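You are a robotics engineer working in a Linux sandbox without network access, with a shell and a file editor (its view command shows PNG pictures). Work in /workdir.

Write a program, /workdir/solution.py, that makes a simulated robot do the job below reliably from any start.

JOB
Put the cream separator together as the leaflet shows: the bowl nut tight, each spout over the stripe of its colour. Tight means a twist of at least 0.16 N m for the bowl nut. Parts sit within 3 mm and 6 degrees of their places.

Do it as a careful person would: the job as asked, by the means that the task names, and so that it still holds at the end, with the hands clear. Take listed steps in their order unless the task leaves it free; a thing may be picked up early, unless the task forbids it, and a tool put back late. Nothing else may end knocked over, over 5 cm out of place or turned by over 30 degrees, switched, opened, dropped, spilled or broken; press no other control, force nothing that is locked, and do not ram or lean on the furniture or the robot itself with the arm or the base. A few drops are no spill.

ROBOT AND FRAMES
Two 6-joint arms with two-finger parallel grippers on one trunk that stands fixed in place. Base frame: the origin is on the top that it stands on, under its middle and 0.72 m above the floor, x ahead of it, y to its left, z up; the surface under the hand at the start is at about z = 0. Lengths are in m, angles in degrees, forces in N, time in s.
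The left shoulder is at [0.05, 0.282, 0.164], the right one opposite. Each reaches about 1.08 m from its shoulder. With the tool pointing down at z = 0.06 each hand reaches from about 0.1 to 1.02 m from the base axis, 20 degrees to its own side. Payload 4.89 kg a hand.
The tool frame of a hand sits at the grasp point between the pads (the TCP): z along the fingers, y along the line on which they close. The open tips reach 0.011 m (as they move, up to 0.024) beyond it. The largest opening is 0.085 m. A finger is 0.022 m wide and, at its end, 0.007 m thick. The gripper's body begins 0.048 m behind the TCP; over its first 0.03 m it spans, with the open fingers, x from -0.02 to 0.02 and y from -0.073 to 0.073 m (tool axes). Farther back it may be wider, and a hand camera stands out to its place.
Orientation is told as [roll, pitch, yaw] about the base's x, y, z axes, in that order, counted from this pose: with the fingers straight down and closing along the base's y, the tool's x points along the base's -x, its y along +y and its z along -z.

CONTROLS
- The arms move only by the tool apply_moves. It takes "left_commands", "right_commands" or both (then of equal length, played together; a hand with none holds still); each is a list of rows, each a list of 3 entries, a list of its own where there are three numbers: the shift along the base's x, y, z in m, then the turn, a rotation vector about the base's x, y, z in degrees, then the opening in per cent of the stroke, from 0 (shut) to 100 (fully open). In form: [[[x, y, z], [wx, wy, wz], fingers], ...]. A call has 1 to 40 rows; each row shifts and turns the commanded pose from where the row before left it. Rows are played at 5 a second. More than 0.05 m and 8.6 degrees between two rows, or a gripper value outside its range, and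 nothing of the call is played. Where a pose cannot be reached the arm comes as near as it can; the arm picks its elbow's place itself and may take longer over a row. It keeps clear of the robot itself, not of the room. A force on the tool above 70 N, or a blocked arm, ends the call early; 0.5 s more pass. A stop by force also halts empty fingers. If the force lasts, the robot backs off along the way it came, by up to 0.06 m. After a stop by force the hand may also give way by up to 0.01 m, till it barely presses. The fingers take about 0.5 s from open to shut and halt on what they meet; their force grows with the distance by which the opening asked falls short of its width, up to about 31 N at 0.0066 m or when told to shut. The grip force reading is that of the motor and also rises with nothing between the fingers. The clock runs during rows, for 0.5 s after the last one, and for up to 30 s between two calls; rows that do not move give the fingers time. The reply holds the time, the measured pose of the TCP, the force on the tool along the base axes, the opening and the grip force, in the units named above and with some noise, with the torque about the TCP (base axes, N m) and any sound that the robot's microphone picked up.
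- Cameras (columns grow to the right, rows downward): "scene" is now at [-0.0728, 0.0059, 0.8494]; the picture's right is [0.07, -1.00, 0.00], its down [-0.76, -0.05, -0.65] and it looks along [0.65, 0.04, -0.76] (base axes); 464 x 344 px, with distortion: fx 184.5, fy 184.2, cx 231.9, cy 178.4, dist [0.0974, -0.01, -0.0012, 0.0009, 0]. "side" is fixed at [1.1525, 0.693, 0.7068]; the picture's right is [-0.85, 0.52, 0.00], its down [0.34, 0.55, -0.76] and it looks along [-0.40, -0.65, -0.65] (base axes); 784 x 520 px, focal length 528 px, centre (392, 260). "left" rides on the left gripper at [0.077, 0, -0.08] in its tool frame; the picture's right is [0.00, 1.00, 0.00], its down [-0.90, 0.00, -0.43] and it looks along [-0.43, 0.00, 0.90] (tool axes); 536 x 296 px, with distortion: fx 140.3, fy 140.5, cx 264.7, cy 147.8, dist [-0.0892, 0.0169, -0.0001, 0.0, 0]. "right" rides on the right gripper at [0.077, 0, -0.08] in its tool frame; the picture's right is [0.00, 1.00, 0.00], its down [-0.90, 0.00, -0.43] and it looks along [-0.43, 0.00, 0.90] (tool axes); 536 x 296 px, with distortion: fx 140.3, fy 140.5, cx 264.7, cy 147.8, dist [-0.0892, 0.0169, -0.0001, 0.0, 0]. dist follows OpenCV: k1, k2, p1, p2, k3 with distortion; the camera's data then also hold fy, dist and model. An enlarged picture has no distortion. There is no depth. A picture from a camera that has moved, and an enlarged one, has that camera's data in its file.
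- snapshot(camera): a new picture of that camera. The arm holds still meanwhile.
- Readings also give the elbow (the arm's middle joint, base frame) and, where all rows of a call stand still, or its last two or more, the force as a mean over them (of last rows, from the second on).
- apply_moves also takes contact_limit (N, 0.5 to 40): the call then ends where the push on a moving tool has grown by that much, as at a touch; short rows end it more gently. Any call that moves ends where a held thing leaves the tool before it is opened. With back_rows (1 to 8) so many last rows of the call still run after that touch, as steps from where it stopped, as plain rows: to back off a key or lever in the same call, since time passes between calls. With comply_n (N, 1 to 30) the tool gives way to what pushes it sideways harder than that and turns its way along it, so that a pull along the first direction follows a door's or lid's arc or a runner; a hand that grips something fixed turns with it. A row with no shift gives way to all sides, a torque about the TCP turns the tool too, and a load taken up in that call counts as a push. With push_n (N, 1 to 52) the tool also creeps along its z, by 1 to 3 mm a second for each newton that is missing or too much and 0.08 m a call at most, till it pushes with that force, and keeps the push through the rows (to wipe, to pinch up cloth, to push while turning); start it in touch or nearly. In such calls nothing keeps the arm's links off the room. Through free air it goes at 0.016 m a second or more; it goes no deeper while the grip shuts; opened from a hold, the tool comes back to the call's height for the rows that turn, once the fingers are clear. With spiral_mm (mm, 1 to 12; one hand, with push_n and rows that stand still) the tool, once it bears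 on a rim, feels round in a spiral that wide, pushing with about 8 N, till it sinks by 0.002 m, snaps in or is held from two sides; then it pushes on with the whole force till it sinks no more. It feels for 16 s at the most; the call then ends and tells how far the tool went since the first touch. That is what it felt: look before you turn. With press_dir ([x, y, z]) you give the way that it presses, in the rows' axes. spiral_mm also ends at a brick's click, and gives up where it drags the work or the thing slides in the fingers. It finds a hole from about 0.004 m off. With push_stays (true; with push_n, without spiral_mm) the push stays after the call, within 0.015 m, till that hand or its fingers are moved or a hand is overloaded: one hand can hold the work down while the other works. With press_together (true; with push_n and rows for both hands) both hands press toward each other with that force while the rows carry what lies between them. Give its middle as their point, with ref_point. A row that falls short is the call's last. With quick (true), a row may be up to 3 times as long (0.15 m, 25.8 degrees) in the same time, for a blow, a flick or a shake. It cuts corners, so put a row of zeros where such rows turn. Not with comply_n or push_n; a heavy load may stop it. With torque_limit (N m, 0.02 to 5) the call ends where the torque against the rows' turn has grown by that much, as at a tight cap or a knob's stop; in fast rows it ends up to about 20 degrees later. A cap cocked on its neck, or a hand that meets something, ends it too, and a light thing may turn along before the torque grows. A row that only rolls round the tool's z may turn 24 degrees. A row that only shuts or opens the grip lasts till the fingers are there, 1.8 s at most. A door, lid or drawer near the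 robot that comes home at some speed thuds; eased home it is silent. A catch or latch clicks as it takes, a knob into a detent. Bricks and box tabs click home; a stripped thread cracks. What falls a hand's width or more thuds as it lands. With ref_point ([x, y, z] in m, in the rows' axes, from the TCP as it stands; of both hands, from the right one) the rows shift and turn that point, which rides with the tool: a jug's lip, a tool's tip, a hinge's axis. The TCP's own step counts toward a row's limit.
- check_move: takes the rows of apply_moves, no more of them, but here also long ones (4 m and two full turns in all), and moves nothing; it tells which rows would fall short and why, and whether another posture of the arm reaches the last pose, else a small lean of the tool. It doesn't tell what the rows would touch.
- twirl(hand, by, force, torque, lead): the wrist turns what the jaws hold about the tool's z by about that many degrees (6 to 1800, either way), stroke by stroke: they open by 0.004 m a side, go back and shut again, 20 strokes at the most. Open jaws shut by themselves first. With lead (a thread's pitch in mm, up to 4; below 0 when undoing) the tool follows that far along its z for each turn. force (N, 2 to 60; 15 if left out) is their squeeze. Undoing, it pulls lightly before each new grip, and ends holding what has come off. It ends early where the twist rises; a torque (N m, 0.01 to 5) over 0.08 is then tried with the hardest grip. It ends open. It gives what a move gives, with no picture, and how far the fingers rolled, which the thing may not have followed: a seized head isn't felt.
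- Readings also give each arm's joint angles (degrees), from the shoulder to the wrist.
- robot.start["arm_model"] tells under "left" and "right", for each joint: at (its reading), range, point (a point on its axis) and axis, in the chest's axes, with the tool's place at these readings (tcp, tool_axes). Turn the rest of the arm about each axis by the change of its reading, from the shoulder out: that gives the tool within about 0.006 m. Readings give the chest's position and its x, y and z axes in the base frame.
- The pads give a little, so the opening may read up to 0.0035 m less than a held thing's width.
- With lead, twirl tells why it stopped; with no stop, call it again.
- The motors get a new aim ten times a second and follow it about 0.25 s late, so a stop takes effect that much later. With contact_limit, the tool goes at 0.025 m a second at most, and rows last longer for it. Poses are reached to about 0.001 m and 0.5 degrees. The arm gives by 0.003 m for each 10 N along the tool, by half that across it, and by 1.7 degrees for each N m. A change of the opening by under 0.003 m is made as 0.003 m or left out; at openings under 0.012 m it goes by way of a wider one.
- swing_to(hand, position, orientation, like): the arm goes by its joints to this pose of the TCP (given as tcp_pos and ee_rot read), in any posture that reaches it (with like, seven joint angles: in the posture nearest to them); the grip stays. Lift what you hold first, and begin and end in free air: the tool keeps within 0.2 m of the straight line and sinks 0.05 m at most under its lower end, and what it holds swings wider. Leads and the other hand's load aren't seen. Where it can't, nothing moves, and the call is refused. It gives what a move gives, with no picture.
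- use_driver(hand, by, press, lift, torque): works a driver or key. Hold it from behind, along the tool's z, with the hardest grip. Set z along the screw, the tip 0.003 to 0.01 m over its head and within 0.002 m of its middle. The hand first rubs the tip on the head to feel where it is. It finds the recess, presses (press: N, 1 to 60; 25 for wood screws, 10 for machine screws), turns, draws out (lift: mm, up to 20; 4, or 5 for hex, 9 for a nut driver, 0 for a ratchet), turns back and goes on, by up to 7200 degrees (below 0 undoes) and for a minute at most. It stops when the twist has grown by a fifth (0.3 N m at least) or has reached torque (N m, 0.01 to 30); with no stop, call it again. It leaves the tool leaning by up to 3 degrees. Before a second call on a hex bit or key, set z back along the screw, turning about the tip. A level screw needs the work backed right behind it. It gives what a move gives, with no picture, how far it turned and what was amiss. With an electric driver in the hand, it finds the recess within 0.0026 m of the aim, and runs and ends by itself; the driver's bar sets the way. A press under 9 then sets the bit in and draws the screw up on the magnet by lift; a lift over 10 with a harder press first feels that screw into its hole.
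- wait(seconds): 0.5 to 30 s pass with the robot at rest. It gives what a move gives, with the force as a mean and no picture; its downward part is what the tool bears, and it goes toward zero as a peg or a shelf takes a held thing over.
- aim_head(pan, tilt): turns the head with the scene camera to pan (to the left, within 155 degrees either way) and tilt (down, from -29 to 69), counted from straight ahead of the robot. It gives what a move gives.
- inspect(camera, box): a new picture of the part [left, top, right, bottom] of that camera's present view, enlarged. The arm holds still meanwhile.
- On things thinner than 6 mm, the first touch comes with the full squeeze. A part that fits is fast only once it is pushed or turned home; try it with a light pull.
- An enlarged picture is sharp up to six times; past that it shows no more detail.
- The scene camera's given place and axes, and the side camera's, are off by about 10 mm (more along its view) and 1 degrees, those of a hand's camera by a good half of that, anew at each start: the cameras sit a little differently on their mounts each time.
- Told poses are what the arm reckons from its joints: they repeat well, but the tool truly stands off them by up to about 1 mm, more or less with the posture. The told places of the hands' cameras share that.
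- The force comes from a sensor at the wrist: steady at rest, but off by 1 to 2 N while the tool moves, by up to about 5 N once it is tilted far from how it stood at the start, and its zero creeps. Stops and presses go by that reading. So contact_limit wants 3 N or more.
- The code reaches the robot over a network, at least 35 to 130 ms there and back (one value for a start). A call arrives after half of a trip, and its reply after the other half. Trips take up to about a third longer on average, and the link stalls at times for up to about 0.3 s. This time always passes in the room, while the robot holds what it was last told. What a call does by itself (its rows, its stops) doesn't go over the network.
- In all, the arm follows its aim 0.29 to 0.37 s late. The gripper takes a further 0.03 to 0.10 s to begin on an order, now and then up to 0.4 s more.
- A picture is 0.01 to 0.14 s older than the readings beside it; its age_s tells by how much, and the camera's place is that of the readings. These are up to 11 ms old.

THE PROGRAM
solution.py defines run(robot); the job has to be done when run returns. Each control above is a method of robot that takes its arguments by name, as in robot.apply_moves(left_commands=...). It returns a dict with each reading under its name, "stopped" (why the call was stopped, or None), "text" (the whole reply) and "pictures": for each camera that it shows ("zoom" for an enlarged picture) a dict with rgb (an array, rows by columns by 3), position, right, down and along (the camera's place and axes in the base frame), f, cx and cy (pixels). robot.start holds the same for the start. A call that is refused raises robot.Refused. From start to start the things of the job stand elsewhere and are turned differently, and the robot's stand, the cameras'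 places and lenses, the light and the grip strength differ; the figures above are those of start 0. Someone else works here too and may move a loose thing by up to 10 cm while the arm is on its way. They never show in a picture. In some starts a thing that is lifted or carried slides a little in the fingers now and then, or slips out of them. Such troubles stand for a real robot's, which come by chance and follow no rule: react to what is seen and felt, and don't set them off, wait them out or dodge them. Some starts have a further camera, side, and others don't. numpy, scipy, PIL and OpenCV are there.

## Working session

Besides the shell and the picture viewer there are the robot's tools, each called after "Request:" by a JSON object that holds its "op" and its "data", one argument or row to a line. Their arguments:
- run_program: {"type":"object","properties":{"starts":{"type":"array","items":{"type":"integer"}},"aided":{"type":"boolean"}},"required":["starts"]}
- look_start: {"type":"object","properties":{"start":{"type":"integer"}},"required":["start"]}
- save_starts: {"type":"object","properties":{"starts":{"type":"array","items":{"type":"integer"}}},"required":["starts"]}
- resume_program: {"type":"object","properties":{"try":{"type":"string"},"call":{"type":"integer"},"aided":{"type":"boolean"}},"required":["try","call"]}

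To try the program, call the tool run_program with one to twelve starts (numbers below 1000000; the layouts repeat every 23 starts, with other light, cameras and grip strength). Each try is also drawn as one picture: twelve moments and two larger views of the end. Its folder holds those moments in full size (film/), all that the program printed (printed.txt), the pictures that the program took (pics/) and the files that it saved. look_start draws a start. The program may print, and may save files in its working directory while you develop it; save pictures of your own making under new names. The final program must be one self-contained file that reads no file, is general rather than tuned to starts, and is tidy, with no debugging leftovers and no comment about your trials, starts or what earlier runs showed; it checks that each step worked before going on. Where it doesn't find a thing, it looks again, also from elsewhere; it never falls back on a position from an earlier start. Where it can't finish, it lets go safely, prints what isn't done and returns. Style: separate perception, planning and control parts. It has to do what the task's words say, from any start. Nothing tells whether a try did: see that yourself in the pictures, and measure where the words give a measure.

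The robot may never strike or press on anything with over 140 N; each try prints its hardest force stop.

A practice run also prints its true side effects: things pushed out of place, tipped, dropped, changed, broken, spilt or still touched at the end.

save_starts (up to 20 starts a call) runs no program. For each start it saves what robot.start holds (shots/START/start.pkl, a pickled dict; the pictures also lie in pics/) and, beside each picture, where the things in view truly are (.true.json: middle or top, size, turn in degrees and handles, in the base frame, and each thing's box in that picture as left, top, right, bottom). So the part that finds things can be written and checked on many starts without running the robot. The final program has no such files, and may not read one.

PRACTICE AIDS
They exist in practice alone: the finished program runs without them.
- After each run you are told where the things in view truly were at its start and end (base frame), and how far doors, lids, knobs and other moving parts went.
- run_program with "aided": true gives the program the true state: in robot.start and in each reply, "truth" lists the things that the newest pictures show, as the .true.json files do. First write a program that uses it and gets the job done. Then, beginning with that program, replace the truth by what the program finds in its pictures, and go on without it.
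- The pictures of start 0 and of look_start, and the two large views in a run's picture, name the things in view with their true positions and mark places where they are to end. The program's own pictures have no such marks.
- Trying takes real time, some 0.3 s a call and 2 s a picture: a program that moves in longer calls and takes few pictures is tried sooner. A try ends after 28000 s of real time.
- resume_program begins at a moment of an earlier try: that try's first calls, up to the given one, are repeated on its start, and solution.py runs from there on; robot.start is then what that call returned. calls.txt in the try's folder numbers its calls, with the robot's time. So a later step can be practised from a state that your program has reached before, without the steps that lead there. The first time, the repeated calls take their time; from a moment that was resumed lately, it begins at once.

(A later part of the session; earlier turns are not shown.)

Request:
{"op": "run_program", "data": {
  "starts": [24,26,27,28,30,31,33,34,36,37,40,41],
  "aided": true
}}

```text
start 24: the program ran to its end; ended at 1040 s after 562 calls; force stops 0; side effects: none; picture: runs/020_start24/film.png
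truly, at the start (base frame, m): bowl foot middle [0.701, -0.36, 0.058], turned 90.0 degrees; brass distributor middle [0.963, -0.299, 0.039], turned 48.0 degrees; cone disc middle [0.971, -0.585, 0.03], turned 90.0 degrees; cone disc middle [0.971, -0.495, 0.03], turned 90.0 degrees; rubber ring middle [0.706, -0.585, 0.025], turned 90.0 degrees; cone disc middle [0.971, -0.405, 0.03], turned 90.0 degrees; cone disc middle [0.886, -0.585, 0.03], turned 90.0 degrees; cone disc middle [0.886, -0.495, 0.03], turned 90.0 degrees; bowl hood middle [0.721, -0.478, 0.042], turned -87.0 degrees; cone disc middle [0.886, -0.405, 0.03], turned 90.0 degrees; cone disc middle [0.801, -0.585, 0.03], turned 90.0 degrees; cone disc middle [0.801, -0.495, 0.03], turned 90.0 degrees; milk tank middle [0.701, 0.205, 0.05], turned -116.0 degrees; green top cone middle [0.801, -0.405, 0.036], turned 90.0 degrees; blue milk spout middle [0.81, -0.061, 0.053], turned 0.0 degrees; tap stopper middle [0.616, -0.017, 0.014], turned 149.0 degrees
truly, at the end (base frame, m): bowl foot middle [0.77, -0.211, 0.134], turned 85.0 degrees; brass distributor middle [0.77, -0.211, 0.135], turned 42.0 degrees; cone disc middle [0.77, -0.212, 0.138], turned 86.0 degrees; cone disc middle [0.77, -0.212, 0.129], turned 85.0 degrees; rubber ring middle [0.771, -0.211, 0.104], turned 90.0 degrees; cone disc middle [0.77, -0.212, 0.119], turned 86.0 degrees; cone disc middle [0.77, -0.212, 0.135], turned 85.0 degrees; cone disc middle [0.77, -0.211, 0.125], turned 85.0 degrees; bowl hood middle [0.771, -0.212, 0.139], turned -87.0 degrees; cone disc middle [0.77, -0.212, 0.116], turned 86.0 degrees; cone disc middle [0.77, -0.212, 0.132], turned 85.0 degrees; cone disc middle [0.77, -0.212, 0.122],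 turned 86.0 degrees; milk tank middle [0.771, -0.209, 0.266], turned -117.0 degrees; green top cone middle [0.77, -0.212, 0.147], turned 86.0 degrees; blue milk spout middle [0.77, -0.244, 0.123], turned -92.0 degrees; tap stopper middle [0.771, -0.209, 0.278], turned 157.0 degrees
fitting the blue spout: the yellow spout is not where it was
fitting the yellow spout: the stopper is not where it was
The separator is together.
dev: 562 calls, 1040 s, cpu 180

start 26: the program ran to its end; ended at 1047 s after 591 calls; force stops 0; side effects: none; picture: runs/020_start26/film.png
truly, at the start (base frame, m): bowl foot middle [0.651, -0.211, 0.058], turned 90.0 degrees; brass distributor middle [0.854, -0.177, 0.039], turned -105.0 degrees; cone disc middle [0.921, -0.435, 0.03], turned 90.0 degrees; cone disc middle [0.921, -0.345, 0.03], turned 90.0 degrees; rubber ring middle [0.656, -0.435, 0.025], turned 90.0 degrees; cone disc middle [0.921, -0.255, 0.03], turned 90.0 degrees; cone disc middle [0.836, -0.435, 0.03], turned 90.0 degrees; cone disc middle [0.836, -0.345, 0.03], turned 90.0 degrees; bowl hood middle [0.658, -0.303, 0.042], turned 103.0 degrees; cone disc middle [0.836, -0.255, 0.03], turned 90.0 degrees; cone disc middle [0.751, -0.435, 0.03], turned 90.0 degrees; cone disc middle [0.751, -0.345, 0.03], turned 90.0 degrees; milk tank middle [0.689, 0.373, 0.05], turned -84.0 degrees; green top cone middle [0.751, -0.255, 0.036], turned 90.0 degrees; blue milk spout middle [0.76, 0.089, 0.053], turned 0.0 degrees; tap stopper middle [0.597, 0.204, 0.018], turned 50.0 degrees
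truly, at the end (base frame, m): bowl foot middle [0.72, -0.06, 0.134], turned 86.0 degrees; brass distributor middle [0.721, -0.06, 0.135], turned -110.0 degrees; cone disc middle [0.721, -0.06, 0.138], turned 78.0 degrees; cone disc middle [0.721, -0.061, 0.129], turned 78.0 degrees; rubber ring middle [0.721, -0.061, 0.104], turned 109.0 degrees; cone disc middle [0.721, -0.061, 0.119], turned 86.0 degrees; cone disc middle [0.721, -0.06, 0.135], turned 78.0 degrees; cone disc middle [0.721, -0.06, 0.125], turned 78.0 degrees; bowl hood middle [0.721, -0.061, 0.139], turned 100.0 degrees; cone disc middle [0.721, -0.061, 0.116], turned 86.0 degrees; cone disc middle [0.721, -0.06, 0.132], turned 79.0 degrees; cone disc middle [0.721, -0.06, 0.122], turned 78.0 degrees; milk tank middle [0.722, -0.06, 0.266], turned -83.0 degrees; green top cone middle [0.72, -0.06, 0.147], turned 78.0 degrees; blue milk spout middle [0.721, -0.096, 0.123], turned -90.0 degrees; tap stopper middle [0.722, -0.06, 0.278], turned -12.0 degrees
fitting the blue spout: the fingers met something on their way
fitting the stopper: the stopper is not where it was
The separator is together.
dev: 591 calls, 1047 s, cpu 167

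start 27: the program ran to its end; ended at 957 s after 537 calls; force stops 0; side effects: none; picture: runs/020_start27/film.png
truly, at the start (base frame, m): bowl foot middle [0.651, -0.26, 0.058], turned 90.0 degrees; brass distributor middle [0.844, -0.141, 0.039], turned 164.0 degrees; cone disc middle [0.921, -0.485, 0.03], turned 90.0 degrees; cone disc middle [0.921, -0.395, 0.03], turned 90.0 degrees; rubber ring middle [0.656, -0.485, 0.025], turned 90.0 degrees; cone disc middle [0.921, -0.305, 0.03], turned 90.0 degrees; cone disc middle [0.836, -0.485, 0.03], turned 90.0 degrees; cone disc middle [0.836, -0.395, 0.03], turned 90.0 degrees; bowl hood middle [0.656, -0.37, 0.042], turned 90.0 degrees; cone disc middle [0.836, -0.305, 0.03], turned 90.0 degrees; cone disc middle [0.751, -0.485, 0.03], turned 90.0 degrees; cone disc middle [0.751, -0.395, 0.03], turned 90.0 degrees; milk tank middle [0.708, 0.309, 0.05], turned 95.0 degrees; green top cone middle [0.751, -0.305, 0.036], turned 90.0 degrees; blue milk spout middle [0.761, 0.039, 0.053], turned 0.0 degrees; tap stopper middle [0.604, 0.035, 0.019], turned -129.0 degrees
truly, at the end (base frame, m): bowl foot middle [0.72, -0.111, 0.134], turned 87.0 degrees; brass distributor middle [0.72, -0.11, 0.135], turned 161.0 degrees; cone disc middle [0.72, -0.111, 0.138], turned 116.0 degrees; cone disc middle [0.72, -0.11, 0.129], turned 87.0 degrees; rubber ring middle [0.721, -0.11, 0.104], turned 116.0 degrees; cone disc middle [0.719, -0.11, 0.119], turned 87.0 degrees; cone disc middle [0.72, -0.11, 0.135], turned 102.0 degrees; cone disc middle [0.719, -0.11, 0.125], turned 87.0 degrees; bowl hood middle [0.72, -0.11, 0.139], turned 90.0 degrees; cone disc middle [0.719, -0.11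, 0.116], turned 87.0 degrees; cone disc middle [0.72, -0.11, 0.132], turned 102.0 degrees; cone disc middle [0.72, -0.11, 0.122], turned 87.0 degrees; milk tank middle [0.721, -0.11, 0.266], turned 95.0 degrees; green top cone middle [0.719, -0.11, 0.147], turned 88.0 degrees; blue milk spout middle [0.721, -0.145, 0.123], turned -89.0 degrees; tap stopper middle [0.721, -0.11, 0.278], turned -175.0 degrees
fitting the stopper: it slipped out of the fingers
fitting the stopper: the stopper is not where it was
fitting the stopper: the stopper is not where it was
The separator is together.
dev: 537 calls, 957 s, cpu 166

start 28: the program ran to its end; ended at 1228 s after 500 calls; force stops 0; side effects: none; picture: runs/020_start28/film.png
truly, at the start (base frame, m): bowl foot middle [0.651, -0.211, 0.058], turned 90.0 degrees; brass distributor middle [0.906, -0.176, 0.039], turned 90.0 degrees; cone disc middle [0.921, -0.435, 0.03], turned 90.0 degrees; cone disc middle [0.921, -0.345, 0.03], turned 90.0 degrees; rubber ring middle [0.656, -0.435, 0.025], turned 90.0 degrees; cone disc middle [0.921, -0.255, 0.03], turned 90.0 degrees; cone disc middle [0.836, -0.435, 0.03], turned 90.0 degrees; cone disc middle [0.836, -0.345, 0.03], turned 90.0 degrees; bowl hood middle [0.656, -0.321, 0.042], turned 90.0 degrees; cone disc middle [0.836, -0.255, 0.03], turned 90.0 degrees; cone disc middle [0.751, -0.435, 0.03], turned 90.0 degrees; cone disc middle [0.751, -0.345, 0.03], turned 90.0 degrees; milk tank middle [0.652, 0.339, 0.05], turned -161.0 degrees; green top cone middle [0.751, -0.255, 0.036], turned 90.0 degrees; blue milk spout middle [0.76, 0.089, 0.053], turned 0.0 degrees; tap stopper middle [0.573, 0.186, 0.015], turned 129.0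 degrees
truly, at the end (base frame, m): bowl foot middle [0.721, -0.061, 0.134], turned 88.0 degrees; brass distributor middle [0.721, -0.061, 0.135], turned 88.0 degrees; cone disc middle [0.721, -0.061, 0.138], turned 88.0 degrees; cone disc middle [0.721, -0.061, 0.129], turned 87.0 degrees; rubber ring middle [0.721, -0.06, 0.104], turned 118.0 degrees; cone disc middle [0.722, -0.061, 0.119], turned 88.0 degrees; cone disc middle [0.721, -0.062, 0.135], turned 88.0 degrees; cone disc middle [0.721, -0.061, 0.125], turned 88.0 degrees; bowl hood middle [0.721, -0.061, 0.139], turned 90.0 degrees; cone disc middle [0.722, -0.061, 0.116], turned 88.0 degrees; cone disc middle [0.721, -0.061, 0.132], turned 87.0 degrees; cone disc middle [0.721, -0.061, 0.122], turned 88.0 degrees; milk tank middle [0.72, -0.061, 0.266], turned -160.0 degrees; green top cone middle [0.721, -0.061, 0.147], turned 80.0 degrees; blue milk spout middle [0.721, -0.095, 0.123], turned -89.0 degrees; tap stopper middle [0.572, 0.186, 0.015], turned 128.0 degrees
fitting the stopper: no hand can take it from where it is
fitting the stopper: no hand can take it from where it is
fitting the stopper: no hand can take it from where it is
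fitting the stopper: no hand can take it from where it is
fitting the stopper: no hand can take it from where it is
fitting the stopper: no hand can take it from where it is
fitting the stopper: no hand can take it from where it is
Giving up: fitting the stopper failed again and again
Not done: the stopper is not fitted.
dev: 500 calls, 1228 s, cpu 609

start 30: the program ran to its end; ended at 383 s after 94 calls; force stops 0; side effects: none; picture: runs/020_start30/film.png
truly, at the start (base frame, m): bowl foot middle [0.651, -0.21, 0.058], turned 90.0 degrees; brass distributor middle [0.906, -0.175, 0.039], turned 90.0 degrees; cone disc middle [0.921, -0.435, 0.03], turned 90.0 degrees; cone disc middle [0.921, -0.345, 0.03], turned 90.0 degrees; rubber ring middle [0.656, -0.435, 0.025], turned 90.0 degrees; cone disc middle [0.921, -0.255, 0.03], turned 90.0 degrees; cone disc middle [0.836, -0.435, 0.03], turned 90.0 degrees; cone disc middle [0.836, -0.345, 0.03], turned 90.0 degrees; bowl hood middle [0.656, -0.32, 0.042], turned 90.0 degrees; cone disc middle [0.836, -0.255, 0.03], turned 90.0 degrees; cone disc middle [0.751, -0.435, 0.03], turned 90.0 degrees; cone disc middle [0.751, -0.345, 0.03], turned 90.0 degrees; milk tank middle [0.693, 0.378, 0.05], turned 5.0 degrees; green top cone middle [0.751, -0.255, 0.036], turned 90.0 degrees; blue milk spout middle [0.76, 0.089, 0.053], turned 0.0 degrees; tap stopper middle [0.6, -0.096, 0.018], turned 127.0 degrees
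truly, at the end (base frame, m): bowl foot middle [0.721, -0.061, 0.134], turned 90.0 degrees; brass distributor middle [0.906, -0.175, 0.039], turned 90.0 degrees; cone disc middle [0.921, -0.435, 0.03], turned 90.0 degrees; cone disc middle [0.921, -0.345, 0.03], turned 90.0 degrees; rubber ring middle [0.656, -0.435, 0.025], turned 90.0 degrees; cone disc middle [0.921, -0.255, 0.03], turned 90.0 degrees; cone disc middle [0.836, -0.435, 0.03], turned 90.0 degrees; cone disc middle [0.836, -0.345, 0.03], turned 90.0 degrees; bowl hood middle [0.656, -0.32, 0.042], turned 90.0 degrees; cone disc middle [0.836, -0.255, 0.03], turned 90.0 degrees; cone disc middle [0.751, -0.435, 0.03], turned 90.0 degrees; cone disc middle [0.751, -0.345, 0.03], turned 90.0 degrees; milk tank middle [0.693, 0.378, 0.05], turned 5.0 degrees; green top cone middle [0.751, -0.255, 0.036], turned 90.0 degrees; blue milk spout middle [0.761, 0.09, 0.053], turned 0.0 degrees; tap stopper middle [0.601, -0.097, 0.018], turned 127.0 degrees
fitting the rubber ring: no hand can take it from where it is
fitting the rubber ring: no hand can take it from where it is
fitting the rubber ring: no hand can take it from where it is
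fitting the rubber ring: no hand can take it from where it is
fitting the rubber ring: no hand can take it from where it is
fitting the rubber ring: no hand can take it from where it is
fitting the rubber ring: no hand can take it from where it is
Giving up: fitting the rubber ring failed again and again
Not done: the rubber ring is not fitted; the distributor is not fitted; the cone disc is not fitted; the green top cone is not fitted; the bowl hood is not fitted; the bowl nut is not fitted; the blue spout is not fitted; the yellow spout is not fitted; the float chamber is not fitted; the float is not fitted; the milk tank is not fitted; the stopper is not fitted; the nut is not tight.
dev: 94 calls, 382 s, cpu 241

start 31: the program ran to its end; ended at 1175 s after 697 calls; force stops 0; side effects: none; picture: runs/020_start31/film.png
truly, at the start (base frame, m): bowl foot middle [0.651, -0.211, 0.058], turned 90.0 degrees; brass distributor middle [0.88, -0.169, 0.039], turned -27.0 degrees; cone disc middle [0.921, -0.436, 0.03], turned 90.0 degrees; cone disc middle [0.921, -0.346, 0.03], turned 90.0 degrees; rubber ring middle [0.656, -0.436, 0.025], turned 90.0 degrees; cone disc middle [0.921, -0.256, 0.03], turned 90.0 degrees; cone disc middle [0.836, -0.436, 0.03], turned 90.0 degrees; cone disc middle [0.836, -0.346, 0.03], turned 90.0 degrees; bowl hood middle [0.656, -0.321, 0.042], turned 90.0 degrees; cone disc middle [0.836, -0.256, 0.03], turned 90.0 degrees; cone disc middle [0.751, -0.436, 0.03], turned 90.0 degrees; cone disc middle [0.751, -0.346, 0.03], turned 90.0 degrees; milk tank middle [0.654, 0.316, 0.05], turned -141.0 degrees; green top cone middle [0.751, -0.256, 0.036], turned 90.0 degrees; blue milk spout middle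 [0.76, 0.089, 0.053], turned 0.0 degrees; tap stopper middle [0.554, 0.07, 0.009], turned -4.0 degrees
truly, at the end (base frame, m): bowl foot middle [0.721, -0.06, 0.134], turned 86.0 degrees; brass distributor middle [0.721, -0.06, 0.135], turned -32.0 degrees; cone disc middle [0.721, -0.06, 0.138], turned 86.0 degrees; cone disc middle [0.721, -0.06, 0.129], turned 86.0 degrees; rubber ring middle [0.721, -0.06, 0.104], turned 116.0 degrees; cone disc middle [0.721, -0.06, 0.119], turned 86.0 degrees; cone disc middle [0.721, -0.06, 0.135], turned 86.0 degrees; cone disc middle [0.721, -0.06, 0.125], turned 86.0 degrees; bowl hood middle [0.721, -0.061, 0.139], turned 89.0 degrees; cone disc middle [0.722, -0.061, 0.116], turned 86.0 degrees; cone disc middle [0.721, -0.061, 0.132], turned 86.0 degrees; cone disc middle [0.721, -0.06, 0.122], turned 86.0 degrees; milk tank middle [0.722, -0.061, 0.266], turned -140.0 degrees; green top cone middle [0.721, -0.06, 0.147], turned 77.0 degrees; blue milk spout middle [0.721, -0.094, 0.123], turned -90.0 degrees; tap stopper middle [0.722, -0.06, 0.278], turned -69.0 degrees
fitting the yellow spout: it does not sit right
fitting the yellow spout: it does not sit right
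fitting the stopper: the fingers met something on their way
fitting the stopper: the fingers met something on their way
fitting the stopper: the fingers met something on their way
fitting the stopper: the fingers met something on their way
fitting the stopper: the fingers met something on their way
fitting the stopper: the fingers met something on their way
The separator is together.
dev: 697 calls, 1175 s, cpu 181

start 33: the program ran to its end; ended at 460 s after 226 calls; force stops 0; side effects: none; picture: runs/020_start33/film.png
truly, at the start (base frame, m): bowl foot middle [0.651, -0.261, 0.058], turned 90.0 degrees; brass distributor middle [0.848, -0.224, 0.039], turned 112.0 degrees; cone disc middle [0.921, -0.485, 0.03], turned 90.0 degrees; cone disc middle [0.921, -0.395, 0.03], turned 90.0 degrees; rubber ring middle [0.656, -0.485, 0.025], turned 90.0 degrees; cone disc middle [0.921, -0.305, 0.03], turned 90.0 degrees; cone disc middle [0.836, -0.485, 0.03], turned 90.0 degrees; cone disc middle [0.836, -0.395, 0.03], turned 90.0 degrees; bowl hood middle [0.648, -0.387, 0.042], turned -148.0 degrees; cone disc middle [0.836, -0.305, 0.03], turned 90.0 degrees; cone disc middle [0.751, -0.485, 0.03], turned 90.0 degrees; cone disc middle [0.751, -0.395, 0.03], turned 90.0 degrees; milk tank middle [0.711, 0.322, 0.05], turned 123.0 degrees; green top cone middle [0.751, -0.305, 0.036], turned 90.0 degrees; blue milk spout middle [0.698, 0.044, 0.053], turned -168.0 degrees; tap stopper middle [0.579, 0.151, 0.016], turned 76.0 degrees
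truly, at the end (base frame, m): bowl foot middle [0.721, -0.11, 0.134], turned 90.0 degrees; brass distributor middle [0.72, -0.11, 0.135], turned 112.0 degrees; cone disc middle [0.921, -0.485, 0.03], turned 90.0 degrees; cone disc middle [0.921, -0.395, 0.03], turned 90.0 degrees; rubber ring middle [0.72, -0.11, 0.105], turned 99.0 degrees; cone disc middle [0.72, -0.11, 0.119], turned 91.0 degrees; cone disc middle [0.836, -0.485, 0.03], turned 90.0 degrees; cone disc middle [0.72, -0.111, 0.126], turned 60.0 degrees; bowl hood middle [0.673, -0.333, 0.042], turned -148.0 degrees; cone disc middle [0.721, -0.11, 0.116], turned 89.0 degrees; cone disc middle [0.751, -0.485, 0.03], turned 90.0 degrees; cone disc middle [0.72, -0.11, 0.123], turned 90.0 degrees; milk tank middle [0.711, 0.322, 0.05], turned 123.0 degrees; green top cone middle [0.751, -0.305, 0.036], turned 90.0 degrees; blue milk spout middle [0.698, 0.044, 0.053], turned -169.0 degrees; tap stopper middle [0.579, 0.151, 0.016], turned 76.0 degrees
the commanded pose is now the measured one
LEANT 201 ['the right upper arm leant on something, up to 57 N']
LEANT 207 ['the right upper arm leant on something, up to 61 N']
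LEANT 208 ['the right upper arm leant on something, up to 58 N']
LEANT 209 ['the right upper arm leant on something, up to 36 N']
LEANT 219 ['the right upper arm leant on something, up to 55 N']
fitting the cone disc: the right arm stopped short: stopped in row 13 (right hand): the arm was blocked (upper arm on something outside); the commanded pose is now the measured one
LEANT 220 ['the right upper arm leant on something, up to 101 N']
fitting the cone disc: the right arm stopped short: stopped in row 2 (right hand): the arm was blocked (upper arm on something outside); the commanded pose is now the measured one
LEANT 221 ['the right upper arm leant on something, up to 74 N']
fitting the cone disc: the right arm stopped short: stopped in row 3 (right hand): the arm was blocked (upper arm on something outside); the commanded pose is now the measured one
LEANT 222 ['the right upper arm leant on something, up to 79 N']
fitting the cone disc: the right arm stopped short: stopped in row 2 (right hand): the arm was blocked (upper arm on something outside); the commanded pose is now the measured one
LEANT 223 ['the right upper arm leant on something, up to 67 N']
fitting the cone disc: the right arm stopped short: stopped in row 2 (right hand): the arm was blocked (upper arm on something outside); the commanded pose is now the measured one
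LEANT 224 ['the right upper arm leant on something, up to 82 N']
fitting the cone disc: the right arm stopped short: stopped in row 2 (right hand): the arm was blocked (upper arm on something outside); the commanded pose is now the measured one
LEANT 225 ['the right upper arm leant on something, up to 84 N']
fitting the cone disc: the right arm stopped short: stopped in row 2 (right hand): the arm was blocked (upper arm on something outside); the commanded pose is now the measured one
Giving up: fitting the cone disc failed again and again
LEANT 226 ['the right upper arm leant on something, up to 61 N']
Not done: the cone disc is not fitted; the green top cone is not fitted; the bowl hood is not fitted; the bowl nut is not fitted; the blue spout is not fitted; the yellow spout is not fitted; the float chamber is not fitted; the float is not fitted; the milk tank is not fitted; the stopper is not fitted; the nut is not tight.
dev: 226 calls, 460 s, cpu 142

start 34: the program ran to its end; ended at 402 s after 94 calls; force stops 0; side effects: none; picture: runs/020_start34/film.png
truly, at the start (base frame, m): bowl foot middle [0.651, -0.261, 0.058], turned 90.0 degrees; brass distributor middle [0.838, -0.188, 0.039], turned 101.0 degrees; cone disc middle [0.921, -0.485, 0.03], turned 90.0 degrees; cone disc middle [0.921, -0.395, 0.03], turned 90.0 degrees; rubber ring middle [0.656, -0.486, 0.025], turned 90.0 degrees; cone disc middle [0.921, -0.305, 0.03], turned 90.0 degrees; cone disc middle [0.836, -0.485, 0.03], turned 90.0 degrees; cone disc middle [0.836, -0.395, 0.03], turned 90.0 degrees; bowl hood middle [0.668, -0.369, 0.042], turned -170.0 degrees; cone disc middle [0.836, -0.305, 0.03], turned 90.0 degrees; cone disc middle [0.751, -0.485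, 0.03], turned 90.0 degrees; cone disc middle [0.751, -0.395, 0.03], turned 90.0 degrees; milk tank middle [0.709, 0.293, 0.05], turned 6.0 degrees; green top cone middle [0.751, -0.305, 0.036], turned 90.0 degrees; blue milk spout middle [0.75, 0.048, 0.053], turned 168.0 degrees; tap stopper middle [0.592, -0.007, 0.019], turned -31.0 degrees
truly, at the end (base frame, m): bowl foot middle [0.721, -0.111, 0.134], turned 90.0 degrees; brass distributor middle [0.838, -0.188, 0.039], turned 101.0 degrees; cone disc middle [0.921, -0.485, 0.03], turned 90.0 degrees; cone disc middle [0.921, -0.395, 0.03], turned 90.0 degrees; rubber ring middle [0.656, -0.485, 0.025], turned 90.0 degrees; cone disc middle [0.921, -0.305, 0.03], turned 90.0 degrees; cone disc middle [0.836, -0.485, 0.03], turned 90.0 degrees; cone disc middle [0.836, -0.395, 0.03], turned 90.0 degrees; bowl hood middle [0.668, -0.369, 0.042], turned -170.0 degrees; cone disc middle [0.836, -0.305, 0.03], turned 90.0 degrees; cone disc middle [0.751, -0.485, 0.03], turned 90.0 degrees; cone disc middle [0.751, -0.395, 0.03], turned 90.0 degrees; milk tank middle [0.709, 0.293, 0.05], turned 6.0 degrees; green top cone middle [0.751, -0.305, 0.036], turned 90.0 degrees; blue milk spout middle [0.75, 0.048, 0.053], turned 168.0 degrees; tap stopper middle [0.562, 0.016, 0.013], turned 133.0 degrees
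fitting the rubber ring: no hand can take it from where it is
fitting the rubber ring: no hand can take it from where it is
fitting the rubber ring: no hand can take it from where it is
fitting the rubber ring: no hand can take it from where it is
fitting the rubber ring: no hand can take it from where it is
fitting the rubber ring: no hand can take it from where it is
fitting the rubber ring: no hand can take it from where it is
Giving up: fitting the rubber ring failed again and again
Not done: the rubber ring is not fitted; the distributor is not fitted; the cone disc is not fitted; the green top cone is not fitted; the bowl hood is not fitted; the bowl nut is not fitted; the blue spout is not fitted; the yellow spout is not fitted; the float chamber is not fitted; the float is not fitted; the milk tank is not fitted; the stopper is not fitted; the nut is not tight.
dev: 94 calls, 402 s, cpu 310

start 36: the program ran to its end; ended at 868 s after 484 calls; force stops 0; side effects: none; picture: runs/020_start36/film.png
truly, at the start (base frame, m): bowl foot middle [0.651, -0.161, 0.058], turned 90.0 degrees; brass distributor middle [0.817, -0.132, 0.039], turned -84.0 degrees; cone disc middle [0.921, -0.385, 0.03], turned 90.0 degrees; cone disc middle [0.921, -0.295, 0.03], turned 90.0 degrees; rubber ring middle [0.656, -0.385, 0.025], turned 90.0 degrees; cone disc middle [0.921, -0.205, 0.03], turned 90.0 degrees; cone disc middle [0.836, -0.385, 0.03], turned 90.0 degrees; cone disc middle [0.836, -0.295, 0.03], turned 90.0 degrees; bowl hood middle [0.656, -0.271, 0.042], turned 90.0 degrees; cone disc middle [0.836, -0.205, 0.03], turned 90.0 degrees; cone disc middle [0.751, -0.385, 0.03], turned 90.0 degrees; cone disc middle [0.751,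 -0.295, 0.03], turned 90.0 degrees; milk tank middle [0.71, 0.43, 0.05], turned 168.0 degrees; green top cone middle [0.751, -0.205, 0.036], turned 90.0 degrees; blue milk spout middle [0.76, 0.139, 0.053], turned 0.0 degrees; tap stopper middle [0.537, 0.03, 0.042], turned -133.0 degrees
truly, at the end (base frame, m): bowl foot middle [0.722, -0.011, 0.134], turned 87.0 degrees; brass distributor middle [0.722, -0.011, 0.135], turned -87.0 degrees; cone disc middle [0.721, -0.011, 0.138], turned 87.0 degrees; cone disc middle [0.721, -0.012, 0.129], turned 87.0 degrees; rubber ring middle [0.721, -0.011, 0.104], turned 102.0 degrees; cone disc middle [0.721, -0.012, 0.119], turned 88.0 degrees; cone disc middle [0.721, -0.011, 0.135], turned 87.0 degrees; cone disc middle [0.721, -0.012, 0.125], turned 87.0 degrees; bowl hood middle [0.723, -0.011, 0.139], turned 89.0 degrees; cone disc middle [0.721, -0.012, 0.116], turned 87.0 degrees; cone disc middle [0.721, -0.012, 0.132], turned 87.0 degrees; cone disc middle [0.721, -0.012, 0.122], turned 87.0 degrees; milk tank middle [0.722, -0.011, 0.266], turned 156.0 degrees; green top cone middle [0.721, -0.011, 0.147], turned 81.0 degrees; blue milk spout middle [0.722, -0.045, 0.123], turned -89.0 degrees; tap stopper middle [0.722, -0.011, 0.278], turned -134.0 degrees
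The separator is together.
dev: 484 calls, 868 s, cpu 137

start 37: the program ran to its end; ended at 390 s after 206 calls; force stops 0; side effects: none; picture: runs/020_start37/film.png
truly, at the start (base frame, m): bowl foot middle [0.651, -0.26, 0.058], turned 90.0 degrees; brass distributor middle [0.906, -0.225, 0.039], turned 90.0 degrees; cone disc middle [0.921, -0.485, 0.03], turned 90.0 degrees; cone disc middle [0.921, -0.395, 0.03], turned 90.0 degrees; rubber ring middle [0.656, -0.485, 0.025], turned 90.0 degrees; cone disc middle [0.921, -0.305, 0.03], turned 90.0 degrees; cone disc middle [0.836, -0.485, 0.03], turned 90.0 degrees; cone disc middle [0.836, -0.395, 0.03], turned 90.0 degrees; bowl hood middle [0.656, -0.37, 0.042], turned 90.0 degrees; cone disc middle [0.836, -0.305, 0.03], turned 90.0 degrees; cone disc middle [0.751, -0.485, 0.03], turned 90.0 degrees; cone disc middle [0.751, -0.395, 0.03], turned 90.0 degrees; milk tank middle [0.741, 0.315, 0.05], turned -85.0 degrees; green top cone middle [0.751, -0.305, 0.036], turned 90.0 degrees; blue milk spout middle [0.679, 0.141, 0.053], turned 169.0 degrees; tap stopper middle [0.573, 0.022, 0.015], turned 140.0 degrees
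truly, at the end (base frame, m): bowl foot middle [0.721, -0.111, 0.134], turned 90.0 degrees; brass distributor middle [0.721, -0.111, 0.135], turned 90.0 degrees; cone disc middle [0.921, -0.485, 0.03], turned 90.0 degrees; cone disc middle [0.921, -0.395, 0.03], turned 90.0 degrees; rubber ring middle [0.721, -0.111, 0.105], turned 101.0 degrees; cone disc middle [0.721, -0.111, 0.119], turned 90.0 degrees; cone disc middle [0.836, -0.485, 0.03], turned 90.0 degrees; cone disc middle [0.721, -0.111, 0.126], turned 89.0 degrees; bowl hood middle [0.656, -0.37, 0.042], turned 90.0 degrees; cone disc middle [0.721, -0.111, 0.116], turned 90.0 degrees; cone disc middle [0.751, -0.485, 0.03], turned 90.0 degrees; cone disc middle [0.721, -0.111, 0.123], turned 90.0 degrees; milk tank middle [0.741, 0.315, 0.05], turned -85.0 degrees; green top cone middle [0.751, -0.305, 0.036], turned 90.0 degrees; blue milk spout middle [0.679, 0.141, 0.053], turned 169.0 degrees; tap stopper middle [0.573, 0.022, 0.015], turned 140.0 degrees
pper arm leant on something, up to 39 N']
LEANT 184 ['the right upper arm leant on something, up to 51 N']
fitting the cone disc: the right arm stopped short: stopped in row 16 (right hand): the arm was blocked (upper arm on something outside); the commanded pose is now the measured one
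LEANT 185 ['the right upper arm leant on something, up to 81 N']
fitting the cone disc: the right arm stopped short: stopped in row 2 (right hand): the arm was blocked (upper arm on something outside); the commanded pose is now the measured one
LEANT 186 ['the right upper arm leant on something, up to 75 N']
fitting the cone disc: the right arm stopped short: stopped in row 2 (right hand): the arm was blocked (upper arm on something outside); the commanded pose is now the measured one
LEANT 187 ['the right upper arm leant on something, up to 49 N']
LEANT 190 ['the right upper arm leant on something, up to 85 N']
fitting the cone disc: the right arm stopped short: stopped in row 5 (right hand): the arm was blocked (upper arm on something outside); the commanded pose is now the measured one
LEANT 191 ['the right upper arm leant on something, up to 66 N']
LEANT 194 ['the right upper arm leant on something, up to 83 N']
fitting the cone disc: the right arm stopped short: stopped in row 7 (right hand): the arm was blocked (upper arm on something outside); the commanded pose is now the measured one
LEANT 195 ['the right upper arm leant on something, up to 67 N']
LEANT 199 ['the right upper arm leant on something, up to 79 N']
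fitting the cone disc: the right arm stopped short: stopped in row 11 (right hand): the arm was blocked (upper arm on something outside); the commanded pose is now the measured one
LEANT 200 ['the right upper arm leant on something, up to 45 N']
LEANT 204 ['the right upper arm leant on something, up to 82 N']
fitting the cone disc: the right arm stopped short: stopped in row 13 (right hand): the arm was blocked (upper arm on something outside); the commanded pose is now the measured one
Giving up: fitting the cone disc failed again and again
LEANT 205 ['the right upper arm leant on something, up to 50 N']
Not done: the cone disc is not fitted; the green top cone is not fitted; the bowl hood is not fitted; the bowl nut is not fitted; the blue spout is not fitted; the yellow spout is not fitted; the float chamber is not fitted; the float is not fitted; the milk tank is not fitted; the stopper is not fitted; the nut is not tight.
dev: 206 calls, 390 s, cpu 114

start 40: the program ran to its end; ended at 979 s after 555 calls; force stops 0; side effects: none; picture: runs/020_start40/film.png
truly, at the start (base frame, m): bowl foot middle [0.655, -0.303, 0.058], turned 59.0 degrees; brass distributor middle [0.84, -0.249, 0.039], turned -152.0 degrees; cone disc middle [0.921, -0.536, 0.03], turned 90.0 degrees; cone disc middle [0.921, -0.446, 0.03], turned 90.0 degrees; rubber ring middle [0.656, -0.536, 0.025], turned 90.0 degrees; cone disc middle [0.921, -0.356, 0.03], turned 90.0 degrees; cone disc middle [0.836, -0.536, 0.03], turned 90.0 degrees; cone disc middle [0.836, -0.446, 0.03], turned 90.0 degrees; bowl hood middle [0.656, -0.421, 0.042], turned 90.0 degrees; cone disc middle [0.836, -0.356, 0.03], turned 90.0 degrees; cone disc middle [0.751, -0.536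, 0.03], turned 90.0 degrees; cone disc middle [0.751, -0.446, 0.03], turned 90.0 degrees; milk tank middle [0.665, 0.246, 0.05], turned -16.0 degrees; green top cone middle [0.751, -0.356, 0.036], turned 90.0 degrees; blue milk spout middle [0.76, -0.011, 0.053], turned 0.0 degrees; tap stopper middle [0.575, 0.097, 0.015], turned -138.0 degrees
truly, at the end (base frame, m): bowl foot middle [0.72, -0.161, 0.134], turned 55.0 degrees; brass distributor middle [0.72, -0.16, 0.135], turned -156.0 degrees; cone disc middle [0.72, -0.159, 0.138], turned 101.0 degrees; cone disc middle [0.721, -0.16, 0.129], turned 86.0 degrees; rubber ring middle [0.721, -0.161, 0.104], turned 101.0 degrees; cone disc middle [0.72, -0.159, 0.119], turned 84.0 degrees; cone disc middle [0.72, -0.159, 0.135], turned 101.0 degrees; cone disc middle [0.721, -0.16, 0.125], turned 86.0 degrees; bowl hood middle [0.721, -0.161, 0.139], turned 90.0 degrees; cone disc middle [0.72, -0.159, 0.116], turned 84.0 degrees; cone disc middle [0.721, -0.159, 0.132], turned 101.0 degrees; cone disc middle [0.721, -0.16, 0.122], turned 86.0 degrees; milk tank middle [0.72, -0.161, 0.266], turned -16.0 degrees; green top cone middle [0.72, -0.16, 0.147], turned 87.0 degrees; blue milk spout middle [0.719, -0.195, 0.123], turned -93.0 degrees; tap stopper middle [0.574, 0.097, 0.015], turned -141.0 degrees
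fitting the float chamber: it does not sit right
fitting the stopper: the fingers met something on their way
fitting the stopper: the fingers met something on their way
fitting the stopper: the fingers met something on their way
fitting the stopper: the fingers met something on their way
fitting the stopper: the fingers met something on their way
fitting the stopper: the fingers met something on their way
fitting the stopper: the fingers met something on their way
Giving up: fitting the stopper failed again and again
Not done: the stopper is not fitted.
dev: 555 calls, 979 s, cpu 154

start 41: the program ran to its end; ended at 1432 s after 1006 calls; force stops 0; side effects: none; picture: runs/020_start41/film.png
truly, at the start (base frame, m): bowl foot middle [0.701, -0.361, 0.058], turned 90.0 degrees; brass distributor middle [0.894, -0.326, 0.039], turned -166.0 degrees; cone disc middle [0.971, -0.586, 0.03], turned 90.0 degrees; cone disc middle [0.971, -0.496, 0.03], turned 90.0 degrees; rubber ring middle [0.706, -0.586, 0.025], turned 90.0 degrees; cone disc middle [0.971, -0.406, 0.03], turned 90.0 degrees; cone disc middle [0.886, -0.586, 0.03], turned 90.0 degrees; cone disc middle [0.886, -0.496, 0.03], turned 90.0 degrees; bowl hood middle [0.716, -0.459, 0.042], turned 173.0 degrees; cone disc middle [0.886, -0.406, 0.03], turned 90.0 degrees; cone disc middle [0.801, -0.586, 0.03], turned 90.0 degrees; cone disc middle [0.801, -0.496, 0.03], turned 90.0 degrees; milk tank middle [0.724, 0.129, 0.05], turned -19.0 degrees; green top cone middle [0.801, -0.406, 0.036], turned 90.0 degrees; blue milk spout middle [0.81, -0.061, 0.053], turned 0.0 degrees; tap stopper middle [0.687, -0.067, 0.019], turned 60.0 degrees
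truly, at the end (base frame, m): bowl foot middle [0.772, -0.21, 0.134], turned 56.0 degrees; brass distributor middle [0.772, -0.21, 0.135], turned 160.0 degrees; cone disc middle [0.772, -0.21, 0.138], turned 56.0 degrees; cone disc middle [0.772, -0.21, 0.129], turned 56.0 degrees; rubber ring middle [0.772, -0.21, 0.104], turned 82.0 degrees; cone disc middle [0.772, -0.211, 0.119], turned 55.0 degrees; cone disc middle [0.772, -0.21, 0.135], turned 56.0 degrees; cone disc middle [0.772, -0.21, 0.125], turned 56.0 degrees; bowl hood middle [0.773, -0.21, 0.139], turned 167.0 degrees; cone disc middle [0.772, -0.21, 0.116], turned 55.0 degrees; cone disc middle [0.772, -0.21, 0.132], turned 55.0 degrees; cone disc middle [0.772, -0.21, 0.122], turned 56.0 degrees; milk tank middle [0.725, 0.129, 0.05], turned -19.0 degrees; green top cone middle [0.772, -0.21, 0.147], turned 56.0 degrees; blue milk spout middle [0.811, -0.06, 0.053], turned 0.0 degrees; tap stopper middle [0.684, -0.072, 0.019], turned 61.0 degrees
the left forearm leant on something, up to 8 N']
LEANT 541 ['the left forearm leant on something, up to 10 N']
LEANT 553 ['the left forearm leant on something, up to 9 N']
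LEANT 557 ['the left forearm leant on something, up to 6 N']
LEANT 565 ['the left forearm leant on something, up to 8 N']
tightening the nut: the nut reached only 0.17 N m
LEANT 575 ['the left forearm leant on something, up to 9 N']
LEANT 576 ['the left forearm leant on something, up to 10 N']
tightening the nut: the nut reached only 0.08 N m
LEANT 778 ['the left forearm leant on something, up to 11 N']
LEANT 779 ['the left forearm leant on something, up to 12 N']
tightening the nut: the nut reached only 0.14 N m
LEANT 854 ['the left forearm leant on something, up to 26 N']
LEANT 855 ['the left forearm leant on something, up to 25 N']
LEANT 856 ['the left forearm leant on something, up to 4 N']
LEANT 860 ['the left forearm leant on something, up to 6 N']
LEANT 861 ['the left forearm leant on something, up to 18 N']
LEANT 868 ['the left forearm leant on something, up to 7 N']
LEANT 869 ['the left forearm leant on something, up to 18 N']
LEANT 893 ['the left forearm leant on something, up to 8 N']
LEANT 897 ['the left forearm leant on something, up to 14 N']
LEANT 901 ['the left forearm leant on something, up to 5 N']
LEANT 905 ['the left forearm leant on something, up to 16 N']
LEANT 909 ['the left forearm leant on something, up to 18 N']
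LEANT 913 ['the left forearm leant on something, up to 15 N']
LEANT 921 ['the left forearm leant on something, up to 20 N']
tightening the nut: the nut reached only 0.12 N m
LEANT 931 ['the left forearm leant on something, up to 8 N']
LEANT 932 ['the left forearm leant on something, up to 14 N']
LEANT 933 ['the left forearm leant on something, up to 6 N']
LEANT 934 ['the left forearm leant on something, up to 6 N']
LEANT 935 ['the left forearm leant on something, up to 6 N']
LEANT 936 ['the left forearm leant on something, up to 6 N']
LEANT 937 ['the left forearm leant on something, up to 7 N']
LEANT 938 ['the left forearm leant on something, up to 13 N']
LEANT 945 ['the left forearm leant on something, up to 12 N']
tightening the nut: the nut reached only 0.15 N m
Giving up: tightening the nut failed again and again
Not done: the blue spout is not fitted; the yellow spout is not fitted; the float chamber is not fitted; the float is not fitted; the milk tank is not fitted; the stopper is not fitted; the nut is not tight.
dev: 1006 calls, 1432 s, cpu 112
```

```bash
cd /workdir
cat tmp/o1.txt | cut -c1-250; grep -h take_stock runs/020_*/dev.txt | cut -c13-200
```

```text
18 [-83. 143.] -30: [14 float r y0>0 p20 c0.0,0.0] [14 stopper r y-30>-90 p6 c1.0,0.0] r y-88>-54 p-29>55 c0.0,0.0 49s
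11 [-142.   91.] -62: [14 stopper l y-62>-180 p-19 c0.0,0.0] l y0>75 p39>-45 c0.0,0.0 23s
8 [-121.  -31.] -89: r y91>120 p29>-55 c1.0,0.0 22s
9 [-122.   62.] -76: [14 yellow spout l y61>-30 p20 c0.0,0.0] [14 float r y0>0 p20 c0.0,0.0] [14 stopper r y-76>-90 p6 c0.0,0.0] r y-88>-54 p-29>55 c0.2,0.0 52s
5 [-129.    2.] 145: [14 stopper r y-35>90 p-6 c0.0,0.0] r y-90>-45 p-29>55 c0.0,0.0 26s
8 [-152.   41.] -90: [14 stopper r y89>89 p-6 c0.1,0.0] r y-90>-45 p-39>45 c0.4,0.0 31s
2 [-126.  264.] -14: [14 stopper l y-13>-89 p6 c0.0,0.0] r y-90>-45 p-29>55 c0.5,0.0 26s
8 [-105.  128.] 100: l y100>30 p-29>55 c0.9,0.0 24s
14 [-83. 120.] 42: [14 stopper l y-138>0 p-6 c0.0,0.0] l y0>75 p39>-45 c0.0,0.0 54s
5 [-129.  -21.] -129: [14 stopper r y51>90 p-6 c0.0,0.0] r y-90>-45 p-29>55 c0.0,0.0 158s
14 [-117.   41.] -58: [14 stopper r y122>0 p-21 c1.0,0.4] l y0>75 p39>-45 c0.0,0.0 94s
17 [-124.  118.] -89: [14 stopper r y-89>-90 p-19 c0.0,0.0] r y-90>-45 p-29>55 c1.0,0.0 66s
2 [-153.  209.] 69: l y69>30 p-39>45 c0.5,0.0 26s
5 [-163.  225.] -50: [14 stopper r y-50>-90 p-19 c1.0,0.0] r y-90>-45 p-29>55 c0.0,0.0 36s
17 [-128.   45.] 3: [14 stopper r y3>-90 p6 c0.0,0.0] r y-90>-45 p-29>55 c1.0,0.0 59s
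17 [-145.   27.] -130: [14 stopper r y50>90 p-6 c0.0,0.0] r y-90>-45 p-29>55 c1.0,0.0 41s
17 [-89.  91.] -148: [14 stopper r y32>90 p9 c0.3,0.0] r y-90>-45 p-29>55 c1.0,0.0 90s
17 [-168.  169.] -29: [14 stopper r y-29>-90 p-19 c0.0,0.0] r y-90>-45 p-29>55 c1.0,0.0 65s
18 [-164.  216.] 59: [14 float r y0>0 p20 c0.0,0.0] l y59>-15 p-39>45 c0.0,0.0 38s
17 [-136.   58.] -111: [14 stopper r y69>90 p-6 c0.0,0.0] r y-90>-45 p-29>55 c1.0,0.0 79s
14 [-134.  -38.] 94: [14 stopper l y-86>0 p14 c1.0,0.0] l y0>75 p39>-45 c0.0,0.0 35s
5 [-132.   -7.] -132: [14 stopper l y-131>-89 p6 c0.0,0.0] r y-90>-45 p-29>55 c0.0,0.0 67s
14 [-105.  163.] 155: [14 stopper l y-26>-1 p-6 c0.9,0.0] l y0>75 p39>-45 c0.0,0.0 22s
9 [-139.  129.] 71: [14 yellow spout l y61>-30 p20 c0.0,0.0] [14 float r y0>0 p20 c0.0,0.0] l y71>0 p-29>55 c0.0,0.0 28s
14 [-148.   40.] 26: [14 stopper l y-154>-1 p-6 c0.0,0.0] l y0>75 p39>-45 c0.0,0.0 35s
18 [-147.  197.] -109: [14 float r y0>0 p20 c0.0,0.0] l y-109>-90 p-29>55 c0.0,0.0 23s
14 [-136.   90.] -121: [14 stopper l y-121>-180 p-14 c0.0,0.0] l y0>75 p39>-45 c0.0,0.0 26s
5 [-129.  142.] -58: [14 stopper l y-57>-89 p6 c0.0,0.0] r y-90>-45 p-29>55 c0.0,0.0 36s
14 [-137.   99.] 132: l y-48>75 p29>-55 c1.5,0.0 26s
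14 [-160.   23.] 102: [14 stopper None] [15 stopper None] [16 stopper None] [17 stopper None] [18 stopper None] RELAY stopper None FAIL stopper None 254s
5 [-142.  139.] -10: [14 stopper r y-10>-90 p6 c0.0,0.0] r y-90>-45 p-29>55 c0.0,0.0 27s
8 [-125.  -16.] 176: [14 stopper r y-4>90 p-21 c0.3,0.0] r y-90>-45 p-39>45 c0.4,0.0 29s
13 [-158.  117.] -77: l y-75>-72 p-39>45 c0.0,0.0 28s
5 [-157.  259.] 145: r y145>75 p-39>45 c0.0,0.0 20s
14 [-94.  -1.] -96: [14 stopper None] [15 stopper None] [16 stopper None] [17 stopper None] [18 stopper None] RELAY stopper None FAIL stopper None 237s
8 [-153.   82.] 83: l y83>45 p-39>45 c0.0,0.0 18s
2 [-135.  262.] -135: l y-135>-90 p-39>45 c0.0,0.0 18s
17 [-108.  122.] 111: r y111>75 p-29>55 c0.4,0.0 20s
5 [-102.   72.] -129: [14 stopper l y-128>-89 p6 c0.0,0.0] r y-90>-45 p-29>55 c0.0,0.0 28s
9 [-136.   78.] -179: [14 yellow spout l y61>-30 p20 c0.0,0.0] [14 float r y0>0 p20 c0.0,0.0] [14 stopper r y2>91 p-6 c0.0,0.0] r y-88>-54 p-29>55 c0.2,0.0 53s
take_stock stripes [np.int64(270), np.int64(90)] missing [] furniture (-515.3,-167.8,-10.0) (-205.1,-135.0,-11.0) stopper (615.5,-16.0,15.8)98 [50.6s]
take_stock stripes [np.int64(270), np.int64(90)] missing [] furniture (-512.2,-176.3,-10.0) (-185.1,-193.0,-11.0) stopper (596.5,205.2,17.9)84 [49.6s]
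take_stock stripes [np.int64(270), np.int64(90)] missing [] furniture (-515.8,-169.1,-10.0) (-190.4,-179.1,-11.0) stopper (602.8,36.6,16.2)84 [51.2s]
take_stock stripes [np.int64(270), np.int64(91)] missing [] furniture (-515.4,-169.5,-10.0) (-188.5,-214.3,-11.0) stopper (478.1,-253.0,20.1)96 [50.2s]
take_stock stripes [np.int64(270), np.int64(91)] missing [] furniture (-515.3,-170.8,-10.0) (-185.0,-194.1,-11.0) stopper (600.3,-96.9,16.3)84 [50.2s]
take_stock stripes [np.int64(270), np.int64(91)] missing [] furniture (-514.9,-169.6,-10.0) (-169.1,-186.6,-11.0) stopper (553.1,70.2,3.9)86 [48.3s]
take_stock stripes [np.int64(270), np.int64(90)] missing [] furniture (-480.9,-118.9,-10.0) (-171.8,-137.4,-11.0) stopper (578.3,150.1,15.1)77 [52.6s]
take_stock stripes [np.int64(269), np.int64(90)] missing [] furniture (-517.0,-166.6,-10.0) (-177.6,-230.5,-11.0) stopper (593.3,-6.3,18.3)81 [49.3s]
take_stock stripes [np.int64(270), np.int64(91)] missing [] furniture (-511.4,-167.9,-10.0) (-180.4,-235.6,-11.0) stopper (537.0,28.9,42.2)0 [51.4s]
take_stock stripes [np.int64(270), np.int64(90)] missing [] furniture (-478.1,-100.0,-10.0) (-197.5,-149.3,-11.0) stopper (571.4,22.4,11.8)75 [52.1s]
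take_stock stripes [np.int64(270), np.int64(89)] missing [] furniture (-516.1,-168.3,-10.0) (-186.5,-164.8,-11.0) stopper (575.1,97.0,14.2)97 [51.8s]
take_stock stripes [np.int64(270), np.int64(91)] missing [] furniture (-514.5,-167.9,-10.0) (-188.6,-169.1,-11.0) stopper (686.7,-66.6,17.5)84 [50.0s]
```

```bash
cd /workdir && for s in 33 37; do echo == $s; grep -m1 -B7 -A3 leant runs/020_start$s/dev.txt | grep -v " L[0-9]" | cut -c1-210; done; grep -v " L[0-9]" runs/020_start33/dev.txt | sed -n '/^ 20[0-9] /p;/^ 21[0-9] /p' | cut -c1-200
```

```text
== 33
  66  138.2     r 1 (720.2,-111.2,163.8) [14.8  0.   0.3] w39.9 F[0.4, -0.8, 0.1] Mz0.02 
  67  139.6     r 3 (720.3,-111.0,196.8) [14.8  0.   0.3] w39.9 F[-0.2, -0.9, -0.5] Mz-0.01 
  68  139.6 ==== 1 fitting the rubber ring
  68  139.6 fitting rubber ring right [-90. -48.  -0.]>[-75. -48.   0.] from (655.6,-487.0,20.6) drop 0.008 c0.0,1.7 [4.6s]
  69  145.7     r 3 (719.9,-110.8,220.1) [14.8  0.   0.3] w39.9 F[-0.2, -0.3, -0.3] Mz0.01 
  70  146.8     r 1 (719.9,-110.8,220.1) [14.8  0.   0.3] w14.8 F[-0.3, -0.5, -0.5] Mz0.01 
  71  150.8     r 16 (622.8,-497.7,139.0) [-90.3 -48.2  -0.2] w14.8 F[-0.4, 2.6, 0.2] Mz-0.01  the right upper arm leant on something, up to 53 N
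== 37
  66  137.1     r 1 (721.2,-110.8,163.1) [15.2 -0.8  0.1] w40.0 F[-0.2, 0.0, 0.4] Mz-0.01 
  67  138.4     r 3 (721.1,-110.8,196.0) [15.2 -0.8  0.1] w40.0 F[0.2, 0.0, -0.2] Mz-0.03 
  68  138.4 ==== 1 fitting the rubber ring
  68  138.4 fitting rubber ring right [-90. -48.   0.]>[-75. -48.   0.] from (657.5,-486.2,20.9) drop 0.008 c0.0,1.7 [5.1s]
  69  145.1     r 3 (721.1,-110.9,220.1) [15.2 -0.8  0.1] w40.0 F[-0.5, -0.2, -0.1] Mz0.01 
  70  146.2     r 1 (721.1,-110.8,220.1) [15.2 -0.8  0.1] w14.9 F[-0.2, -0.1, -0.2] Mz0.02 
  71  150.4     r 18 (625.5,-497.9,139.8) [-90.3 -47.9  -0.2] w14.9 F[-0.7, 2.0, 2.4] Mz-0.08  the right upper arm leant on something, up to 31 N
 200  389.6     r 7c (835.4,-395.2,41.5) [-120.    -0.6    0.2] w69.9 F[-0.4, -0.2, -0.6] Mz0.03 STOP the right upper arm leant on something, up to 70 N stopped in row 7 (right hand): the arm was bloc
 200  389.6 !!!! the right arm stopped short: stopped in row 7 (right hand): the arm was blocked (upper arm on something outside); the commanded pose is now the measured one
 200  389.6 fitting cone disc right [120.  -0.   0.]>[90. -0.  0.] from (835.1,-396.4,21.1) drop 0.006 c0.0,0.8 [3.6s]
 201  395.1     r 6 (835.8,-394.9,129.4) [-1.2e+02 -5.0e-01  1.0e-01] w69.9 F[-0.3, -0.1, -0.6] Mz0.02  the right upper arm leant on something, up to 57 N
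 202  402.3     r 32 (835.3,-395.2,141.2) [1.2e+02 1.0e-01 2.0e-01] w69.9 F[0.2, 0.2, -0.7] Mz0.03 
 204  402.3 confirm bowl hood None [0.0s]
 205  407.1     r 19c (835.4,-396.9,64.3) [120.   -0.2  -0.3] w69.9 F[0.3, 0.4, 0.3] Mz0.04 
 207  409.3     r 7c (836.0,-396.2,38.8) [ 1.2e+02 -0.0e+00  1.0e-01] w69.9 F[-0.4, -0.1, -0.3] Mz0.01  the right upper arm leant on something, up to 61 N
 208  410.4     r 1 (835.5,-396.0,38.5) [ 1.201e+02 -1.000e-01 -1.000e-01] w58.1 F[-0.3, 0.1, 0.9] Mz0.04  the right upper arm leant on something, up to 58 N
 209  412.6     r 7 (835.3,-397.0,139.4) [ 1.2e+02 -0.0e+00  1.0e-01] w58.1 F[-0.6, -0.5, -1.2] Mz0.01  the right upper arm leant on something, up to 36 N
 210  416.0     r 12 (720.3,-110.9,203.0) [90.  -0.2  0.2] w58.1 F[-0.4, -0.5, 0.1] Mz0.03 
 212  417.7     r 4c (720.3,-111.8,205.0) [90.  -0.2 -0.9] w58.1 F[0.0, -0.1, 0.2] Mz0.01 
 215  421.6     r 14c (720.4,-111.5,140.0) [90.  -0.2 -0.4] w58.1 F[-0.2, -0.2, -0.7] Mz0.0 
 216  422.7     r 1 (720.4,-111.5,140.0) [90.  -0.2 -0.4] w69.9 F[-0.1, -0.5, -0.4] Mz0.0 
 217  424.5     r 5 (720.2,-111.6,202.8) [90.  -0.2 -0.4] w69.9 F[0.1, 0.1, -1.3] Mz0.01 
 218  424.5 ==== 7 fitting the cone disc
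 218  424.5 fitting cone disc right [0. 0. 0.]>[ 0. -0.  0.] from (920.4,-396.0,21.9) drop 0.006 c0.0,0.6 [3.2s]
 219  430.9     r 13 (897.9,-363.4,149.5) [10.2 -0.4 -0. ] w69.9 F[-0.6, -0.3, -0.4] Mz0.02 STOP the right upper arm leant on something, up to 55 N stopped in row 13 (right hand): the arm was blocked 
 219  430.9 !!!! the right arm stopped short: stopped in row 13 (right hand): the arm was blocked (upper arm on something outside); the commanded pose is now the measured one
 219  430.9 fitting cone disc right [0. 0. 0.]>[ 0. -0.  0.] from (920.4,-396.0,21.9) drop 0.006 c0.0,0.6 [3.3s]
```

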